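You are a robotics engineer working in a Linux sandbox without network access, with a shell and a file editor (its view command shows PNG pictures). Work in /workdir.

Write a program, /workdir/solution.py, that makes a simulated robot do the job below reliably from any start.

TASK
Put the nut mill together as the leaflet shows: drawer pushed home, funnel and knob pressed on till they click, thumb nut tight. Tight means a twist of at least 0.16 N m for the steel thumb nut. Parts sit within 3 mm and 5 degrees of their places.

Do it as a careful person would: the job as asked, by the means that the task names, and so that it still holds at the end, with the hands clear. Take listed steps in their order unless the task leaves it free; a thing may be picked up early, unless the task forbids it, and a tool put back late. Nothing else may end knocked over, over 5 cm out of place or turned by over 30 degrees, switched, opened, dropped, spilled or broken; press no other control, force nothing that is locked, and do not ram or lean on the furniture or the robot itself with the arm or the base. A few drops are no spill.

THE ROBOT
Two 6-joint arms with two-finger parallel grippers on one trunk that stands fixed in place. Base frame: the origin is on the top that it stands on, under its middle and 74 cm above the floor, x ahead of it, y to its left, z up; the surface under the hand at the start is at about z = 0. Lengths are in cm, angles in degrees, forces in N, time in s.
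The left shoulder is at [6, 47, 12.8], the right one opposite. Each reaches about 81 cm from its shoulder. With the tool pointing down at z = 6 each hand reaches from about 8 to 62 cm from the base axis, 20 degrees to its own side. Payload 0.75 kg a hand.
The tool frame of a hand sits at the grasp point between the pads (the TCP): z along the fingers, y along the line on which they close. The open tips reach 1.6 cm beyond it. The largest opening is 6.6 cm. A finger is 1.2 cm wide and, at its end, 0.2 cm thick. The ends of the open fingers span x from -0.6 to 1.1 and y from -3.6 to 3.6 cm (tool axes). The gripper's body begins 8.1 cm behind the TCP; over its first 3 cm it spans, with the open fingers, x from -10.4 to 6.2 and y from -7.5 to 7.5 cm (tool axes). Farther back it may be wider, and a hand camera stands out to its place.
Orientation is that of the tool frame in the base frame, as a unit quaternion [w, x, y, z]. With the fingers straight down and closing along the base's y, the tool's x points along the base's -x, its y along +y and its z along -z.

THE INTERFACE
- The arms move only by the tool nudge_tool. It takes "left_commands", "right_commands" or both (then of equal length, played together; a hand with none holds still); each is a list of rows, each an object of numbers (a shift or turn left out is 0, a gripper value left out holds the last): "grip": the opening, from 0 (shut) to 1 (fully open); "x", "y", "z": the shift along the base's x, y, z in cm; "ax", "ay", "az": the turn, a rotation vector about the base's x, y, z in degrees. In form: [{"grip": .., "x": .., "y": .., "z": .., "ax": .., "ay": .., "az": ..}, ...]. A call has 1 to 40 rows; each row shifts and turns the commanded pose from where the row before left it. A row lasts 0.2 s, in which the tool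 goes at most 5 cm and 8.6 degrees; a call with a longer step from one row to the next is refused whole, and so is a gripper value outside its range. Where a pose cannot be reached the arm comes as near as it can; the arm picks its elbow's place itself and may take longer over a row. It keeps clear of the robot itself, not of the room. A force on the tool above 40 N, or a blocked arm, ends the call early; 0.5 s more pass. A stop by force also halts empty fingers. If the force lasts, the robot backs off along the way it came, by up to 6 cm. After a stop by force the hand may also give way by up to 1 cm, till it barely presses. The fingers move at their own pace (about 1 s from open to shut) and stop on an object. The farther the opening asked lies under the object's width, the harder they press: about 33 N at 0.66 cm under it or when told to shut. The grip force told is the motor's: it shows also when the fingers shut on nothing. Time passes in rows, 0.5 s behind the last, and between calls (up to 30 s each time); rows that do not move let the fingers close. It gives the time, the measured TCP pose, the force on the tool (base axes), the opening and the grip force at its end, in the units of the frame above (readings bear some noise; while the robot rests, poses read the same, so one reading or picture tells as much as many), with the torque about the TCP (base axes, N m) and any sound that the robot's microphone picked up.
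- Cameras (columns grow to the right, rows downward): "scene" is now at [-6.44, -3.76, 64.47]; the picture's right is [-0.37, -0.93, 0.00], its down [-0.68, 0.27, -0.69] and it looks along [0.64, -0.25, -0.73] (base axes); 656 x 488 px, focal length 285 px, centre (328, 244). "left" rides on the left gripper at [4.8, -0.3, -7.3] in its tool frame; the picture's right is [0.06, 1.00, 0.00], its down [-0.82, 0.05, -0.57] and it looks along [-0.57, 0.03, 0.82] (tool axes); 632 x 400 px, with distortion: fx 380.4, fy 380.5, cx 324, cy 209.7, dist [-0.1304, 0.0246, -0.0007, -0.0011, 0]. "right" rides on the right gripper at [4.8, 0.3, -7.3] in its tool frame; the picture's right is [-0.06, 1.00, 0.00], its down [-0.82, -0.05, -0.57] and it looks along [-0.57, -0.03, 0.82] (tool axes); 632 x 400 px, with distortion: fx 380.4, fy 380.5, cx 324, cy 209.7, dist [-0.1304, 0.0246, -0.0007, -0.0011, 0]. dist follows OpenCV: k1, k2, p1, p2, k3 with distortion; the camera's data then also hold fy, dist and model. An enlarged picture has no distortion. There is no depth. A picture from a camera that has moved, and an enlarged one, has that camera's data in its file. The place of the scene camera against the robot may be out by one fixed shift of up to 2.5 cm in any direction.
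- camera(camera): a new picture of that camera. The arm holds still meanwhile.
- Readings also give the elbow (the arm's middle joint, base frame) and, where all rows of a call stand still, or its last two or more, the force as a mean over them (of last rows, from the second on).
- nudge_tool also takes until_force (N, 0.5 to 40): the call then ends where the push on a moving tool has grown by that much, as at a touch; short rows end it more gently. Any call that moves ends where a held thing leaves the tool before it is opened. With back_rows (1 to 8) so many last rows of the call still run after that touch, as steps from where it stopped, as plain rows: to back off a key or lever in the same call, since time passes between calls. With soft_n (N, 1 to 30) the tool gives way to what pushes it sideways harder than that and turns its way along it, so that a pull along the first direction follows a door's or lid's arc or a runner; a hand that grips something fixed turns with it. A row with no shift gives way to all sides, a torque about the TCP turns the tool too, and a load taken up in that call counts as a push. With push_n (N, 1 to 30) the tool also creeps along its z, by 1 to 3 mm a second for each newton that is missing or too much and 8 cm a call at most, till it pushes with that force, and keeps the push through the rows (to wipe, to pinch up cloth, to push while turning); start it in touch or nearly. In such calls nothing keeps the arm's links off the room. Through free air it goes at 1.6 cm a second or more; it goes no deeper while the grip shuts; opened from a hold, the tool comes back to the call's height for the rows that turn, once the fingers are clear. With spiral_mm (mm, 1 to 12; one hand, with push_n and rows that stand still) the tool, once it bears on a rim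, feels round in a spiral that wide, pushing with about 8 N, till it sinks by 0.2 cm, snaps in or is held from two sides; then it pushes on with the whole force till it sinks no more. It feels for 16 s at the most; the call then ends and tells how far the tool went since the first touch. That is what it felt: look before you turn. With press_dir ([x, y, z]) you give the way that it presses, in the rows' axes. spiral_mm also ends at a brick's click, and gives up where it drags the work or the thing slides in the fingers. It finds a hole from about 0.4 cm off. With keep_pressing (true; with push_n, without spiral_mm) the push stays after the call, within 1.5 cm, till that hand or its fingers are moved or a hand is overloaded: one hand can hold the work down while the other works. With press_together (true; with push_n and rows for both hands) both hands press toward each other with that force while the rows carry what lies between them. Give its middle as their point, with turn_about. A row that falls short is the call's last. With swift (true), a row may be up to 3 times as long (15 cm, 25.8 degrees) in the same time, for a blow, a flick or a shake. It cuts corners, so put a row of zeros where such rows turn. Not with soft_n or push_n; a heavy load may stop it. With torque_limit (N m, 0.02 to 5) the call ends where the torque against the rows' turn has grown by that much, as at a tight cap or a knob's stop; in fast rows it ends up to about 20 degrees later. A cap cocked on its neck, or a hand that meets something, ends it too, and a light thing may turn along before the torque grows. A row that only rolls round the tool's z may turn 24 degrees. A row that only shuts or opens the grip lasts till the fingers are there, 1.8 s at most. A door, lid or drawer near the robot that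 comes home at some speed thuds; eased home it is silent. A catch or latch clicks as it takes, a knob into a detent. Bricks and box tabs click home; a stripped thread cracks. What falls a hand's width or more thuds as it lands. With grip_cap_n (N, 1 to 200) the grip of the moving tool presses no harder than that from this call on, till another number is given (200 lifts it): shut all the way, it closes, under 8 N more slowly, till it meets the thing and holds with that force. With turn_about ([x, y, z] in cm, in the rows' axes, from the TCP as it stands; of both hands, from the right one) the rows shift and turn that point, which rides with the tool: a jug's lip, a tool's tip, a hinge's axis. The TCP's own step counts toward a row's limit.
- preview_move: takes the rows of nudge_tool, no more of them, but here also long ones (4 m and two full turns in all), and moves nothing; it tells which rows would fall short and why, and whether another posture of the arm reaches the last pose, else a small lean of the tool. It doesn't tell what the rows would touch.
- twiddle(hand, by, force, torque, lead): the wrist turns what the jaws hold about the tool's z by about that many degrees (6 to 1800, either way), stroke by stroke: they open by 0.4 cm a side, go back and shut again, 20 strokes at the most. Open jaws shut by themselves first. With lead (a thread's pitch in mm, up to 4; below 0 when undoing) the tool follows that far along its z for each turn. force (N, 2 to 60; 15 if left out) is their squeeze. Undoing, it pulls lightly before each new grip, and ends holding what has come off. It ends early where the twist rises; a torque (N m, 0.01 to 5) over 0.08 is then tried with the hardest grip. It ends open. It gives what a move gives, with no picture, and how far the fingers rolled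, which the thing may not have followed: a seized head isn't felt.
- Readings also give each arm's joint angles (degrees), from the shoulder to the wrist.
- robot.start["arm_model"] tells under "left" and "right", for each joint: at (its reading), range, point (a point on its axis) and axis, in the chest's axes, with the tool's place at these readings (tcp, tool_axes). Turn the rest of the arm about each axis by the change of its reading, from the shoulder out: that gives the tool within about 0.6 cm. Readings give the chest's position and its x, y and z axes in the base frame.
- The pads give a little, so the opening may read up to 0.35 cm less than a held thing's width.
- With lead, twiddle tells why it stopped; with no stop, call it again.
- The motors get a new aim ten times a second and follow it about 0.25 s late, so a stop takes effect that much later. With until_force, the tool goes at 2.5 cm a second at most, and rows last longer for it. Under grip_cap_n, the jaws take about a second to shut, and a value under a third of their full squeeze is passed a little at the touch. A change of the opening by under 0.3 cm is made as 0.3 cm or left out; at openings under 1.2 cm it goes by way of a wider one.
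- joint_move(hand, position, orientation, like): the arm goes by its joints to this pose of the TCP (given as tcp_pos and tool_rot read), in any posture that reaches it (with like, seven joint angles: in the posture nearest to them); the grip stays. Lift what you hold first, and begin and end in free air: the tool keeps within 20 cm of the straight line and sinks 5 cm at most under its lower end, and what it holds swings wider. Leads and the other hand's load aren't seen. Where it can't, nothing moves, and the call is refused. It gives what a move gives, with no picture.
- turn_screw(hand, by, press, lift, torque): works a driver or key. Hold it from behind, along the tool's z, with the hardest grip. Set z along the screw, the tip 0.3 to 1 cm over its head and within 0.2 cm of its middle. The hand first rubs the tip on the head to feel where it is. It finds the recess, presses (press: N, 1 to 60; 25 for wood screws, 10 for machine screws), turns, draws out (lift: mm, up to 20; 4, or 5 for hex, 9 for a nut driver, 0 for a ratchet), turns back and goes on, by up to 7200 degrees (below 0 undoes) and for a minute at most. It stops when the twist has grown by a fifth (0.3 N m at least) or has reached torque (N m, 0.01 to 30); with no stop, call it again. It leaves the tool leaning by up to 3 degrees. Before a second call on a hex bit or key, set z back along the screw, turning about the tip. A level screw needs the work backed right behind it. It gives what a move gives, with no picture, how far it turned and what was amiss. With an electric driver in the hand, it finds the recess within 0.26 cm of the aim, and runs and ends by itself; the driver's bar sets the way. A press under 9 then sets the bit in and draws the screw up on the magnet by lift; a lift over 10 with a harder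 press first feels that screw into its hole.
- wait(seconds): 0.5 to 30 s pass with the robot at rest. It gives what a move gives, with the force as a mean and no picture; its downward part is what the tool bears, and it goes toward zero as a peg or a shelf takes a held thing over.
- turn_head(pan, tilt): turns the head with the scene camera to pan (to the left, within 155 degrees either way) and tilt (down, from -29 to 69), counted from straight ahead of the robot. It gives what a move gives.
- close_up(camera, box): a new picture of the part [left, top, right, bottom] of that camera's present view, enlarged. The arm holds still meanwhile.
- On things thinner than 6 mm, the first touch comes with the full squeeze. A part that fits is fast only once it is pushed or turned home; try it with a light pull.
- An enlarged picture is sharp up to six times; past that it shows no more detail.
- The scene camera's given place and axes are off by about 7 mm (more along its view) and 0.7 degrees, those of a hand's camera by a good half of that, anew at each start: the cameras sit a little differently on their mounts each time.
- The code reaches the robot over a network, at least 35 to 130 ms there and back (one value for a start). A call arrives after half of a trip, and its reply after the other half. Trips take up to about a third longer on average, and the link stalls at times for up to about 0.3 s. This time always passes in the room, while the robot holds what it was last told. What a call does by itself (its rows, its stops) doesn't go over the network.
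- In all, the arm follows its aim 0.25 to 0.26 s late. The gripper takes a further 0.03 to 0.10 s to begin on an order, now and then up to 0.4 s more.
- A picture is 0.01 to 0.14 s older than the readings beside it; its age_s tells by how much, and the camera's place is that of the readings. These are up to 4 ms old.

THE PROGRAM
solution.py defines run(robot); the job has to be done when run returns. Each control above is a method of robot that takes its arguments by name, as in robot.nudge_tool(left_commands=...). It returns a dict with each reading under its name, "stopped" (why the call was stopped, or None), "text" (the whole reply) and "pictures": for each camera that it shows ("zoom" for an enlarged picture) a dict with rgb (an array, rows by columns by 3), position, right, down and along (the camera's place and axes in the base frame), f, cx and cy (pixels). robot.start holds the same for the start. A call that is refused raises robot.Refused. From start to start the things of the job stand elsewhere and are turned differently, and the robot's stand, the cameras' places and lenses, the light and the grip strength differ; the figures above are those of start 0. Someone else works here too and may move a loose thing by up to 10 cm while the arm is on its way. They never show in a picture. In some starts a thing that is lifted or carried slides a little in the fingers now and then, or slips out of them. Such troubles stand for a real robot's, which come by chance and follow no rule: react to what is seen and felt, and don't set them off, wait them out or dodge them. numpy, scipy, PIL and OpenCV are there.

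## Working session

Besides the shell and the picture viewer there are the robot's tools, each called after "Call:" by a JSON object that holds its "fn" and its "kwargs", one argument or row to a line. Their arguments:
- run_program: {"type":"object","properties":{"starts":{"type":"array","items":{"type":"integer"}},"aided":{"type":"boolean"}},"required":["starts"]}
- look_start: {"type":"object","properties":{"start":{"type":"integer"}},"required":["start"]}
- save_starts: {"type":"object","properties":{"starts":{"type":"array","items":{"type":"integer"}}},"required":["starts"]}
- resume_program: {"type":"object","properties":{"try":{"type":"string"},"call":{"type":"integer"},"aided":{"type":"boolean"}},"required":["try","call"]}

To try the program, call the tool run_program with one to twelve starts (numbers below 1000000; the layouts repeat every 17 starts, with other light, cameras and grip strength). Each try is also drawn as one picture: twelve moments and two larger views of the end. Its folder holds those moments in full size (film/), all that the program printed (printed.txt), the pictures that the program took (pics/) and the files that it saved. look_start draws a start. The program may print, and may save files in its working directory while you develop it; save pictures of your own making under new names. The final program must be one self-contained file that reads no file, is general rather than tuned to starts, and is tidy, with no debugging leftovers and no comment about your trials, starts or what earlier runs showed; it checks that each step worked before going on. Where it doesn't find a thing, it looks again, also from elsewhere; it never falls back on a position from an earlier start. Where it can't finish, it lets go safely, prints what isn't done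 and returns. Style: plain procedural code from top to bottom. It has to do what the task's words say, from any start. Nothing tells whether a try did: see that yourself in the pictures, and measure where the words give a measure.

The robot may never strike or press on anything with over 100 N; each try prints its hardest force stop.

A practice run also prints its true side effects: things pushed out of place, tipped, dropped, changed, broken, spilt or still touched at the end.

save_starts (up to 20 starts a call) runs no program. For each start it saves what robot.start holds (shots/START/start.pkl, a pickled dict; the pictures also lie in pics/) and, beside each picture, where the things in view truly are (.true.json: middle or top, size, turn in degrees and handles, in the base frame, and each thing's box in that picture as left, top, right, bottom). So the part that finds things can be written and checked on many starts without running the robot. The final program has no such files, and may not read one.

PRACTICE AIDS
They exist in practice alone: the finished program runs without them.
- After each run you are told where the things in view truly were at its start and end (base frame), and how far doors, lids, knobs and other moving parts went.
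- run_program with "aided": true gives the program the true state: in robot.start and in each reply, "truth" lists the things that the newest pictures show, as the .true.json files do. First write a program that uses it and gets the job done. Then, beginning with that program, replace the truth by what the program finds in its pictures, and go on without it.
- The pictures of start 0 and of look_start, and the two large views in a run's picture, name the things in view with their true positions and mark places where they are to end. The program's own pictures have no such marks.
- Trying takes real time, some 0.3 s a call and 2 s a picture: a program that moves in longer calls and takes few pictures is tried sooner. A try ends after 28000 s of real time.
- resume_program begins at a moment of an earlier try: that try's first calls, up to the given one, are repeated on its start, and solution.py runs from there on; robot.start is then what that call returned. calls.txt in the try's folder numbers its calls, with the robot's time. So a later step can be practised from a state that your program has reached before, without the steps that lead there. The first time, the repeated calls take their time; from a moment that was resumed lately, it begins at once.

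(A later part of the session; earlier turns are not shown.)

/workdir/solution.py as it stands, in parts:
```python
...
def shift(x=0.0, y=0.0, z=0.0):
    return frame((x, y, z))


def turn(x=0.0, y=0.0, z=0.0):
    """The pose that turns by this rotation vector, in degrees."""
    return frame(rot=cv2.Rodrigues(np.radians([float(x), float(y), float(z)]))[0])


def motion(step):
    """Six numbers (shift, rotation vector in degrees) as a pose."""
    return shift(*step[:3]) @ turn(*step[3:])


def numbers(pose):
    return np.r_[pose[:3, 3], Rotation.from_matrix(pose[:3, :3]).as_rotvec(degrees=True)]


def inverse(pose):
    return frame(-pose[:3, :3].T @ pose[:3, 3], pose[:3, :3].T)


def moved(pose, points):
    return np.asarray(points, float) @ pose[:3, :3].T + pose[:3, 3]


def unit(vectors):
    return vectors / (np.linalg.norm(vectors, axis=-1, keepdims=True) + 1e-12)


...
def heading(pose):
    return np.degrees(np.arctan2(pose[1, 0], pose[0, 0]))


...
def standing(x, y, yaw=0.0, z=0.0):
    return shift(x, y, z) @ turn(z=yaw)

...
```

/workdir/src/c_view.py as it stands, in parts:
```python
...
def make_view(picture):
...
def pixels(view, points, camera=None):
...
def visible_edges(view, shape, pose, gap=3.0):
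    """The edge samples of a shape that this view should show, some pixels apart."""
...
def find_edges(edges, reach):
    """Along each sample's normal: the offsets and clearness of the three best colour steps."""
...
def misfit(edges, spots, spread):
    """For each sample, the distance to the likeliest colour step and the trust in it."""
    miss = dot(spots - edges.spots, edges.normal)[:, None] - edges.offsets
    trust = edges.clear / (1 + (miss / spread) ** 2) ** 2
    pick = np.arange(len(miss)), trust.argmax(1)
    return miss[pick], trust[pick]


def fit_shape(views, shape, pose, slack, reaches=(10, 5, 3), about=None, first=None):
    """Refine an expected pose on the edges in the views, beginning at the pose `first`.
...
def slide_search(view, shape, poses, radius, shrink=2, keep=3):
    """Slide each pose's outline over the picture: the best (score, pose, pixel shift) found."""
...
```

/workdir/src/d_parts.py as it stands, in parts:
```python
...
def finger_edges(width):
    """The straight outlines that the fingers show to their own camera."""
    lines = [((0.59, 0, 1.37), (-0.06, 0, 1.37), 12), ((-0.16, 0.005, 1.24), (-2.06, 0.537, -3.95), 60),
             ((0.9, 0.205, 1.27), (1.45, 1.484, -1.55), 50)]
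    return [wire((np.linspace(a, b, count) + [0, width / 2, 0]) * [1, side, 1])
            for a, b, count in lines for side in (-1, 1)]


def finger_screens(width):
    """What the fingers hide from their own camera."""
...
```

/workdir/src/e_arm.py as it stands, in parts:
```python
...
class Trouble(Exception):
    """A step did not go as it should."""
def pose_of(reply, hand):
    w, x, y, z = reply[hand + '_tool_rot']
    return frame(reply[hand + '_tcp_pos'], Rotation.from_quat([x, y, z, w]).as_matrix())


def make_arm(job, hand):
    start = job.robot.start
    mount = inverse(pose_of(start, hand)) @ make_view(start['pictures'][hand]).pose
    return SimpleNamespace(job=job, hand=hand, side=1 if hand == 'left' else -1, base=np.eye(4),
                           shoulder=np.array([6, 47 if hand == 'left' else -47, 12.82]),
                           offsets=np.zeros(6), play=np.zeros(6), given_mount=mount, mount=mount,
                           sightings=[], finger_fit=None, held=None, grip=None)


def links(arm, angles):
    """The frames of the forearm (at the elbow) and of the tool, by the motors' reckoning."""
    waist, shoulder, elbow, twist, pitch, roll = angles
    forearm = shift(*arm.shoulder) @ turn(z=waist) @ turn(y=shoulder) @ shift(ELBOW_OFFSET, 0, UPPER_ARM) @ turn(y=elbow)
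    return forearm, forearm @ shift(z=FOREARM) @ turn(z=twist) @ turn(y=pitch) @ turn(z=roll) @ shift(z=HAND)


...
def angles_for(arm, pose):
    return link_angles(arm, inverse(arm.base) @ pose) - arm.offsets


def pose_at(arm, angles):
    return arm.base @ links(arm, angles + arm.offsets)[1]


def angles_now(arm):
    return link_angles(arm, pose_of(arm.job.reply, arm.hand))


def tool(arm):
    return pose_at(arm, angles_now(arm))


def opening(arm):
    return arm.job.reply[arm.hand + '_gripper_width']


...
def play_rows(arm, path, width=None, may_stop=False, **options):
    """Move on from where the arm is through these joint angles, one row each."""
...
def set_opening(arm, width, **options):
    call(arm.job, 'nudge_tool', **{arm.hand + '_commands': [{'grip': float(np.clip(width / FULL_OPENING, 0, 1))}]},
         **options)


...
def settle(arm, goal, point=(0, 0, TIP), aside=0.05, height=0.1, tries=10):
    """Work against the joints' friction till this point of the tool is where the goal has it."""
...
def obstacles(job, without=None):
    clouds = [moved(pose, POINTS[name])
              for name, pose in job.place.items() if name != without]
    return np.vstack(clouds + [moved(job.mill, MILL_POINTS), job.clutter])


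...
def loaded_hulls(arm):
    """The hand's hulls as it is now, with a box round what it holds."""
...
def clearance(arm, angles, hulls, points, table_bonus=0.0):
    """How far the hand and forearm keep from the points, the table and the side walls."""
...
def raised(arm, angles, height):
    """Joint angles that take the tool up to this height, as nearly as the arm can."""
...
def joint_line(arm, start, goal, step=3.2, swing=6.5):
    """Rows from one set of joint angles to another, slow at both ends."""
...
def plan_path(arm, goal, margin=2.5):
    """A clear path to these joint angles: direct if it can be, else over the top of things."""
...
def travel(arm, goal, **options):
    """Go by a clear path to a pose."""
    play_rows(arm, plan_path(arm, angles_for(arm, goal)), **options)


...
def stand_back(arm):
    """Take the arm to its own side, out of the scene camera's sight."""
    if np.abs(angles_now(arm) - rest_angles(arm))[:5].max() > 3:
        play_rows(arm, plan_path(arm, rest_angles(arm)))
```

```bash
cd /workdir && cat > src/f_look.py <<'E'


# ---------------------------------------------------------------- looking

def box_around(view, points, most):
    """The part of a camera's view that shows these points, enlarged `most` times at most."""
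    spots = pixels(view, points)
    low, high = np.clip([spots.min(0), spots.max(0)], 0, view.size)
    half = view.size / 2 / np.clip(np.min(view.size / (high - low + 1)), 1, most)
    middle = np.clip((low + high) / 2, half, view.size - half)
    return [int(value) for value in np.r_[middle - half, middle + half]]


def photograph(job, camera, box=None):
    if box is None:
        return make_view(call(job, 'camera', camera=camera)['pictures'][camera])
    return make_view(call(job, 'close_up', camera=camera, box=box)['pictures']['zoom'])


def padded(points, margin):
    return np.vstack([points + margin * way for way in np.r_[np.eye(3), -np.eye(3)]])


def things_in_sight(job, without=None):
    return [(MILL, job.mill)] + [(SHAPES[name], pose) for name, pose in job.place.items() if name != without]


def scene_view(job, points=None, most=5.5):
    """A picture from the scene camera, enlarged on the points if there are any."""
    view = photograph(job, 'scene', None if points is None else box_around(job.overview, points, most))
    view.pose = job.scene_fix @ view.pose
    return view


def lens_at(arm, pose):
    """The hand camera's view, without a picture, for this pose of the tool."""
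    lens = arm.lens
    return SimpleNamespace(pose=pose @ arm.mount, size=lens.size, focal=lens.focal, centre=lens.centre, dist=lens.dist)


def hand_view(arm, points=None, most=3.0):
    """A picture from a hand's camera, enlarged on the points if there are any."""
    view = photograph(arm.job, arm.hand, None if points is None else box_around(lens_at(arm, tool(arm)), points, most))
    view.angles, view.tool = angles_now(arm), tool(arm)
    view.pose = view.tool @ arm.mount
    fingers = finger_screens(opening(arm))
    view.blockers = [(fingers, view.tool)]
    for piece in fingers:
        rim = np.vstack([np.linspace(a, b, 12) for a, b in zip(piece.corners, np.roll(piece.corners, 1, 0))])
        cv2.fillPoly(view.free, [pixels(view, moved(view.tool, rim)).astype(np.int32)], 0.0)
    view.free = cv2.erode(view.free, np.ones((9, 9)))
    return view


def ground_spot(view, spots, height):
    """Where the sight lines through these pixels meet a level plane."""
    flat = (np.asarray(spots, float).reshape(-1, 2) - view.centre) / view.focal
    if view.dist is not None:
        flat = cv2.undistortPoints(flat[:, None], np.eye(3), np.asarray(view.dist, float))[:, 0]
    rays = np.c_[flat, np.ones(len(flat))] @ view.pose[:3, :3].T
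    return view.pose[:3, 3] + rays * (height - view.pose[2, 3]) / np.minimum(rays[:, 2:], -0.05)


def viewpoints(arm, target, distances, tilts, yaws=range(0, 360, 20), margin=2.5):
    """The clear joint angles from which the hand's camera looks at a point."""
    hulls, points, found = loaded_hulls(arm), obstacles(arm.job), []
    for distance, tilt, yaw in itertools.product(distances, tilts, yaws):
        spot = moved(arm.mount, distance * unit(np.array([0, -0.15, 1])))
        angles = angles_for(arm, shift(*target) @ turn(z=yaw) @ turn(y=180 + tilt) @ shift(*-spot))
        if clearance(arm, angles, hulls, points) >= margin:
            found.append(angles)
    return found


# ---------------------------------------------------------------- the mill, and calibration on it

def upright(pose, z=0.0):
    return standing(*pose[:2, 3], heading(pose), z)


def sight_mill(view, guess, yaws, radius):
    """The best fit of the mill to a view whose direction may be out by `radius` pixels."""
    fits = []
    for _, pose, (right, down) in slide_search(view, MILL, [guess @ turn(z=yaw) for yaw in yaws], radius, 3, keep=5):
        swing = view.pose @ turn(*np.degrees([-down / view.focal[1], right / view.focal[0], 0])) @ inverse(view.pose)
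        fits.append(fit_shape([view], MILL, swing @ pose, [2, 2, 2, 5, 5, 5], reaches=(12, 12, 8, 5, 3, 3)))
        if fits[-1].support > 0.85:
            break
    return max(fits, key=lambda fit: fit.support)


def find_mill(job):
    """Find the red mill with the scene camera."""
    for pan, tilt in ((-12, 60), (-35, 55), (15, 55)):
        call(job, 'turn_head', pan=pan, tilt=tilt)
        job.overview = view = scene_view(job)
        red, green, blue = np.moveaxis(view.soft, 2, 0)
        mask = (red > 1.9 * green + 4) & (green < 1.4 * blue + 6)
        count, _, stats, middles = cv2.connectedComponentsWithStats(mask.astype(np.uint8))
        for blob in 1 + np.argsort(-stats[1:, cv2.CC_STAT_AREA])[:min(count - 1, 3)]:
            guess = standing(*ground_spot(view, middles[blob], 7.0)[0, :2])
            close = scene_view(job, padded(moved(guess, MILL_POINTS), 5))
            fit = sight_mill(close, guess, range(-180, 180, 6), 50)
            if fit.support > 0.65:
                job.mill = upright(fit.pose)
                return
    raise Trouble('the mill is not to be seen')


def align_scene_camera(job):
    """Correct the scene camera's pose so that it sees the mill where the hand does."""
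    view = scene_view(job, padded(moved(job.mill, MILL_POINTS), 4))
    first = sight_mill(view, job.mill, (-3, 0, 3), 90).pose
    fit = fit_shape([view], MILL, job.mill, [2, 2, 2, 0.7, 0.7, 0.7], (5, 3, 3), about=view.pose, first=first)
    if fit.support < 0.6:
        raise Trouble('the scene camera does not show the mill where the hand sees it')
    job.scene_fix = job.mill @ inverse(fit.pose) @ job.scene_fix
    job.overview = scene_view(job)


def whitener(fit, shift_floor, turn_floor):
    """The matrix that scales a pose error by how well the fit knows each of its directions."""
    spread = np.linalg.inv(fit.know) + np.diag(np.repeat([shift_floor, turn_floor], 3) ** 2)
    return np.linalg.cholesky(np.linalg.inv(spread)).T


def sight_fingers(arm):
    """Measure where the camera sits on the hand by the outline of the fingers."""
    set_opening(arm, 4.6)
    view = photograph(arm.job, arm.hand)
    view.pose, shape = arm.given_mount, finger_edges(opening(arm))
    set_opening(arm, FULL_OPENING)
    fits = [fit_shape([view], shape, np.eye(4), [0.5] * 3 + [0.6] * 3, (20, 14, 8, 5, 3, 3), about=view.pose,
                      first=shift(x, y)) for x in (-0.4, 0, 0.4) for y in (-0.4, 0, 0.4)]
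    fit = max(fits, key=lambda each: each.support)
    if fit.support > 0.7:
        arm.finger_fit = inverse(fit.pose) @ view.pose, whitener(fit, 0.02, 0.1)


def calibrate(arm):
    """Solve for the joints' offsets and the camera's mount that explain all sightings of the mill."""
    job = arm.job
    doubt = np.repeat([0.15, 0.15, 0.5, 0.5, 1.0, 2.5, 3.0 if arm.hand == 'right' else 1e-3], [3, 3, 3, 3, 3, 3, 3])

    def residuals(x):
        base, mount, mill = motion(x[:6]), arm.given_mount @ motion(x[6:12]), arm.first_mill @ standing(*x[18:])
        errors = [weight @ numbers(inverse(base @ links(arm, angles + x[12:18])[1] @ mount @ seen) @ mill)
                  for angles, seen, weight in arm.sightings]
        if arm.finger_fit is not None:
            errors.append(arm.finger_fit[1] @ numbers(inverse(mount) @ arm.finger_fit[0]))
        return np.concatenate(errors + [x / doubt])

    arm.unknowns = x = least_squares(residuals, arm.unknowns, loss='soft_l1', f_scale=2, x_scale=doubt, max_nfev=15).x
    arm.base, arm.mount, arm.offsets = motion(x[:6]), arm.given_mount @ motion(x[6:12]), x[12:18]
    job.mill = arm.first_mill @ standing(*x[18:])


def calibrate_arm(arm, count):
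    """Look at the mill from several well spread postures, and calibrate the arm on that."""
    job = arm.job
    arm.first_mill, arm.unknowns = job.mill, np.zeros(21)
    choices = [angles for angles in viewpoints(arm, moved(job.mill, (-2, 0, 8)), (22, 29, 36), (-25, 0, 25), margin=3.9)
               if pose_at(arm, angles)[2, 3] > 23]
    visited = [angles_now(arm)]
    for _ in range(2 * count):
        if len(arm.sightings) >= count or not choices:
            break
        apart = [min(np.linalg.norm((angles - old) * [2, 2, 2, 2, 2, 1]) for old in visited) for angles in choices]
        visited.append(choices.pop(int(np.argmax(apart) if arm.sightings else np.argmin(apart))))
        play_rows(arm, plan_path(arm, visited[-1]) + [visited[-1]])
        if arm.finger_fit is None:
            sight_fingers(arm)
        view = hand_view(arm)
        fit = sight_mill(view, job.mill, (-6, -3, 0, 3, 6), 90 if len(arm.sightings) < 2 else 40)
        if fit.support > 0.7:
            arm.sightings.append((view.angles, inverse(view.pose) @ fit.pose, whitener(fit, 0.03, 0.1)))
            calibrate(arm)
    if len(arm.sightings) < count - 2:
        raise Trouble(f'the {arm.hand} hand could not make out the mill')
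E
python3 - <<'E'
p='/workdir/src/e_arm.py'; s=open(p).read()
s=s.replace('''    mount = inverse(pose_of(start, hand)) @ make_view(start['pictures'][hand]).pose
    return SimpleNamespace(job=job, hand=hand, side=1 if hand == 'left' else -1, base=np.eye(4),
''','''    lens = make_view(start['pictures'][hand])
    mount = inverse(pose_of(start, hand)) @ lens.pose
    return SimpleNamespace(job=job, hand=hand, lens=lens, base=np.eye(4),
''')
open(p,'w').write(s)
E
cat > dev/debug.py <<'E'


# ======== development hooks (not part of the final program)
import pickle, time as _time
np.set_printoptions(precision=3, suppress=True, linewidth=220)
NAMES={'red mill body':'mill','wooden mill drawer':'drawer','toothed ring':'ring','brass bush':'bush','grinding cone':'cone','iron crank':'crank','black washer':'washer','cream feed funnel':'funnel','wooden crank knob':'knob','steel thumb nut':'nut'}
DBG=SimpleNamespace(n=0,calls=0,truth={},job=None,views=[])
def truth_pose(t):
    n=NAMES[t['name']]; z=t['foot_top_z'][0]
    if n=='mill': return standing(*t['centre'][:2],t['yaw']+90,z)@shift(3.9)
    if n=='drawer': return standing(*t['centre'][:2],t['yaw']+90,z)@shift(-3.6)
    return standing(*t['centre'][:2],t['yaw'],z)@shift(-4.05*(n=='crank'))
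def note_truth(reply):
    for t in reply.get('truth') or []:
        if t['name'] in NAMES: DBG.truth[NAMES[t['name']]]=t
def log(*a):
    with open('log.txt','a') as f: print('[%d]'%DBG.calls,*a,file=f)
_call=call
def call(job,control,**k):
    DBG.job=job; r=_call(job,control,**k); DBG.calls+=1; note_truth(r)
    extra=[l for l in r['text'].split('\n') if l and not l.startswith(('time:','left_','right_','chest','head pan','right joints','left joints'))]
    if (extra and control not in ('camera','close_up')) or r['stopped']: log(control,'TEXT',r['stopped'],extra)
    return r
_photograph=photograph
def photograph(job,camera,box=None):
    v=_photograph(job,camera,box); v.id=DBG.calls; v.camera=camera; v.given=v.pose.copy(); DBG.views.append(v); DBG.views[:]=DBG.views[-3:]
    return v
def overlay(view,items,tag):
    im=np.clip(255*(view.rgb/255)**.75,0,255).astype(np.uint8)
    for shape,pose in items:
        e=visible_edges(view,shape,pose,gap=4)
        if len(e.point)<1: continue
        find_edges(e,3); m,t=misfit(e,e.spots,1.0)
        for u,mm,tt in zip(e.spots,m,t):
            x,y=np.round(u).astype(int); im[y:y+2,x:x+2]=(0,255,0) if abs(mm)<1.5 and tt>.02 else (255,0,255)
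    DBG.n+=1; cv2.putText(im,'%d [%d] %s'%(DBG.n,view.id,tag),(3,16),0,.55,(255,255,0),1)
    cv2.imwrite('o%03d.jpg'%DBG.n,im[...,::-1]); return DBG.n
def save_view(view,**k):
    d={a:b for a,b in vars(view).items() if a not in ('soft','rgb','free')}; d['rgb']=view.rgb.astype(np.uint8); d['free']=view.free.astype(np.uint8)
    import zlib; open('v%04d.pkz'%view.id,'wb').write(zlib.compress(pickle.dumps({**k,'view':d}),1))
E
cat > dev/e6.py <<'E'
_sight_mill=sight_mill
def sight_mill(view,*a):
    f=_sight_mill(view,*a); log('mill',view.camera,round(f.support,2),f.count,numbers(inverse(a[0])@f.pose),overlay(view,[(MILL,f.pose)],'mill')); return f
def run(robot):
    job=SimpleNamespace(robot=robot,reply=robot.start,place={},clutter=np.zeros((0,3)),clicks=0,scene_fix=np.eye(4),mill=shift(200))
    note_truth(robot.start); t0=_time.time()
    left,right=make_arm(job,'left'),make_arm(job,'right')
    for arm in (left,right):
        play_rows(arm,joint_line(arm,angles_now(arm),raised(arm,angles_now(arm),29))); stand_back(arm)
    find_mill(job); log('scene mill',numbers(inverse(truth_pose(DBG.truth['mill']))@job.mill))
    calibrate_arm(right,9); log('cal',right.unknowns,numbers(inverse(truth_pose(DBG.truth['mill']))@job.mill),numbers(inverse(right.mount)@right.finger_fit[0]))
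    stand_back(right); align_scene_camera(job); log('scene fix',numbers(job.scene_fix),_time.time()-t0)
    arm=right; G=job.mill@shift(z=22)@turn(z=40)@turn(y=180); travel(arm,G); rng=np.random.default_rng(0); out=[]
    for i in range(14):
        g=shift(*rng.uniform(-.3,.3,3))@G; n=DBG.calls; ok=settle(arm,g); n=DBG.calls-n
        v=hand_view(arm); f=fit_shape([v],MILL,job.mill,[0,0,0,1,1,1],about=v.pose)
        z=hand_view(arm,padded(moved(job.mill,[(0,0,18.3)]),1)); f2=fit_shape([z],SHAFT,job.mill,[.3,.3,0,0,0,0],(20,10,5,3),about=z.pose)
        log(i,ok,n,moved(tool(arm),(0,0,TIP))-moved(g,(0,0,TIP)),'rot',numbers(inverse(v.pose)@f.pose@inverse(job.mill)@v.pose)[3:],'tip',numbers(inverse(v.pose)@f2.pose@inverse(job.mill)@v.pose)[:2],round(f2.support,2),'M',numbers(inverse(arm.given_mount)@inverse(pose_of(job.reply,'right'))@z.given))
        if i==0: overlay(v,[(MILL,f.pose)],'m'); overlay(z,[(SHAFT,f2.pose)],'s')
E
cat > dev/mk.sh <<'E'
#!/bin/bash
cd /workdir; cat src/*.py > solution.py; for f in "$@"; do cat dev/$f.py >> solution.py; done; python3 -m py_compile solution.py && wc -l solution.py
E
chmod +x dev/mk.sh; dev/mk.sh debug e6
```

```text
1018 solution.py
```

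Call:
{"fn": "run_program", "kwargs": {
  "starts": [0],
  "aided": true
}}

```text
start 0: the program ran to its end; ended at 142 s after 151 calls; force stops 0; side effects: none; picture: runs/009_start0/film.png
truly, at the start (base frame, cm): red mill body middle [33.6, -17.5, 9.2], turned -94.0 degrees; wooden mill drawer middle [28.9, 3.1, 2.3], turned -100.0 degrees; toothed ring middle [47.5, 10.5, 1.5], turned -2.0 degrees; brass bush middle [32.3, 13.6, 0.5], turned -131.0 degrees; grinding cone middle [37.2, 14.9, 4.3], turned -84.0 degrees; iron crank middle [25.3, -36.6, 1.1], turned -56.0 degrees; black washer middle [43.5, -4.6, 0.4], turned -29.0 degrees; cream feed funnel middle [40.2, -34.2, 3.2], turned 100.0 degrees; wooden crank knob middle [39.2, -48.7, 1.6], turned 163.0 degrees; steel thumb nut middle [19.1, -26.2, 0.8], turned -89.0 degrees; green hopper lid middle [29.5, 23.0, 1.6], turned 90.0 degrees; leaflet middle [61.5, -15.9, 13.3], turned -89.0 degrees; hopper middle [44.5, 33.0, 3.9], turned 90.0 degrees; green portion slide middle [29.5, 35.3, 1.6], turned 0.0 degrees; steel spout middle [38.7, 42.7, 2.0], turned 90.0 degrees; long sleeve middle [46.0, 46.5, 5.6], turned 90.0 degrees
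truly, at the end (base frame, cm): red mill body middle [33.6, -17.5, 9.2], turned -94.0 degrees; wooden mill drawer middle [28.9, 3.1, 2.3], turned -100.0 degrees; toothed ring middle [47.5, 10.5, 1.5], turned -2.0 degrees; brass bush middle [32.3, 13.6, 0.5], turned -131.0 degrees; grinding cone middle [37.2, 14.9, 4.3], turned -84.0 degrees; iron crank middle [25.3, -36.6, 1.1], turned -56.0 degrees; black washer middle [43.5, -4.6, 0.4], turned -29.0 degrees; cream feed funnel middle [40.2, -34.2, 3.2], turned 100.0 degrees; wooden crank knob middle [39.2, -48.7, 1.6], turned 163.0 degrees; steel thumb nut middle [19.1, -26.2, 0.8], turned -89.0 degrees; leaflet middle [61.5, -15.9, 13.3], turned -89.0 degrees; long sleeve middle [46.0, 46.5, 5.6], turned 90.0 degrees; steel spout middle [38.7, 42.7, 2.0], turned 90.0 degrees; filler base middle [27.5, 55.5, 8.7], turned -90.0 degrees; green portion slide middle [29.5, 35.3, 1.6], turned 0.0 degrees; hopper middle [44.5, 33.0, 3.9], turned 90.0 degrees
```

```bash
cd /workdir && cat runs/009_start0/log.txt; cat > dev/ov.py <<'E'
import sys,cv2,numpy as np,glob
# usage: ov.py rundir cols scale ids...   (o-number overlays, or pNNN for pics/NNN_*.png, fN for film)
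d,cols,sc=glob.glob('/workdir/runs/'+sys.argv[1]+'*')[0],int(sys.argv[2]),float(sys.argv[3]); ims=[]
for a in sys.argv[4:]:
    if '-' in a: ids=range(int(a.split('-')[0]),int(a.split('-')[1])+1)
    else: ids=[a]
    for i in ids:
        f=d+'/o%03d.jpg'%int(i) if str(i)[0].isdigit() else glob.glob(d+'/pics/%03d_*.png'%int(i[1:]))[0] if i[0]=='p' else sorted(glob.glob(d+'/film/*'))[int(i[1:])]
        im=cv2.imread(f)
        if im is not None: ims.append(cv2.resize(im,None,fx=sc,fy=sc,interpolation=cv2.INTER_AREA if sc<1 else cv2.INTER_CUBIC))
w=max(i.shape[1] for i in ims); h=max(i.shape[0] for i in ims)
W=np.zeros((h*((len(ims)+cols-1)//cols),w*cols,3),np.uint8)
for k,i in enumerate(ims): W[k//cols*h:k//cols*h+i.shape[0],k%cols*w:k%cols*w+i.shape[1]]=i
cv2.imwrite('/workdir/pics/a.png',W)
E
python3 dev/ov.py 009 4 .55 1-13
```

```text
[7] mill scene 0.92 744 [ 0.252  0.121  0.906  0.645 -0.436 -4.486] 1
[7] scene mill [ 1.85   0.25   0.     0.     0.    -0.489]
[12] mill right 0.84 548 [-4.234  0.129 -0.354  0.418  3.339  2.347] 2
[14] mill right 0.93 542 [ 0.394 -0.055  0.034  0.043 -0.19  -0.235] 3
[16] mill right 0.87 469 [ 0.068  0.113  0.073 -0.267 -0.434 -0.125] 4
[18] mill right 0.85 676 [ 0.071  0.066 -0.011  0.134 -0.192 -0.008] 5
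[20] mill right 0.93 601 [-0.036 -0.038 -0.015 -0.097  0.162  0.105] 6
[22] mill right 0.9 408 [ 0.055  0.08   0.169 -0.236 -0.1   -0.037] 7
[24] mill right 0.88 493 [-0.034  0.086 -0.164  0.393  0.518 -0.169] 8
[26] mill right 0.83 503 [-0.035 -0.158 -0.026 -0.318 -0.039  0.038] 9
[28] mill right 0.81 546 [-0.043  0.031 -0.01   0.02   0.001  0.252] 10
[28] cal [ 0.002  0.002 -0.33  -0.101 -0.03   0.002 -0.294 -0.072 -0.475 -0.265 -0.181  0.01   0.021 -0.024 -0.162 -2.478 -1.638  1.54  -0.851 -0.862 -0.171] [ 0.992 -0.605  0.     0.     0.    -0.66 ] [ 0.023  0.022 -0.019  0.017 -0.163 -0.016]
[30] mill scene 0.93 759 [ 0.839  0.869  0.913  0.682 -0.408  0.169] 11
[31] scene fix [-0.862 -0.698 -0.801 -0.636  0.45  -0.157] 43.15011286735535
[44] 0 False 10 [-0.052  0.118 -0.006] rot [-0.043 -0.033  0.044] tip [0.013 0.037] 0.85 M [-0.065 -0.065 -0.017 -0.084  0.044  0.089]
[56] 1 False 10 [ 0.013  0.011 -0.005] rot [-0.047 -0.041  0.108] tip [0.019 0.039] 0.91 M [-0.067 -0.057 -0.021 -0.092  0.057 -0.014]
[68] 2 False 10 [ 0.018  0.011 -0.036] rot [-0.02   0.019  0.052] tip [0.034 0.017] 0.92 M [-0.078 -0.03  -0.026 -0.093  0.034  0.059]
[73] 3 True 3 [-0.005 -0.019  0.014] rot [-0.037 -0.092 -0.043] tip [-0.004  0.018] 0.77 M [-0.044 -0.048 -0.024 -0.11   0.088  0.147]
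[79] 4 True 4 [-0.029  0.003  0.013] rot [-0.023 -0.04   0.074] tip [0.024 0.042] 0.8 M [-0.09  -0.056 -0.015 -0.139  0.115  0.045]
[88] 5 True 7 [ 0.031  0.025 -0.034] rot [-0.013 -0.125  0.107] tip [0.    0.023] 0.85 M [-0.08  -0.021 -0.027 -0.114  0.185 -0.041]
[100] 6 False 10 [-0.013 -0.052  0.009] rot [-0.033 -0.047  0.138] tip [0.028 0.021] 0.79 M [-0.094 -0.02   0.004 -0.044  0.155 -0.01 ]
[109] 7 True 7 [-0.037 -0.023  0.081] rot [-0.072 -0.061  0.169] tip [0.026 0.044] 0.87 M [-0.092 -0.032 -0.027 -0.053  0.116 -0.029]
[115] 8 True 4 [-0.012  0.006 -0.003] rot [-0.111 -0.053  0.084] tip [0.022 0.047] 0.8 M [-0.103 -0.046 -0.028 -0.021  0.102  0.073]
[127] 9 False 10 [ 0.093 -0.051  0.091] rot [-0.106 -0.011  0.138] tip [0.024 0.04 ] 0.88 M [-0.058 -0.052 -0.022 -0.028  0.013 -0.02 ]
[133] 10 True 4 [0.045 0.015 0.026] rot [-0.085 -0.027  0.075] tip [0.023 0.061] 0.9 M [-0.058 -0.08  -0.044 -0.143  0.096  0.029]
[136] 11 True 1 [-0.014  0.023 -0.09 ] rot [-0.015 -0.037  0.091] tip [0.014 0.026] 0.89 M [-0.065 -0.033 -0.035 -0.12   0.068  0.026]
[146] 12 True 8 [ 0.016  0.034 -0.014] rot [-0.044 -0.039 -0.007] tip [0.016 0.029] 0.88 M [-0.076 -0.036 -0.005 -0.104  0.088  0.141]
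[151] 13 True 3 [-0.031 -0.034 -0.041] rot [ 0.032 -0.057  0.057] tip [0.009 0.015] 0.9 M [-0.04  -0.023 -0.019 -0.132  0.036  0.069]
```

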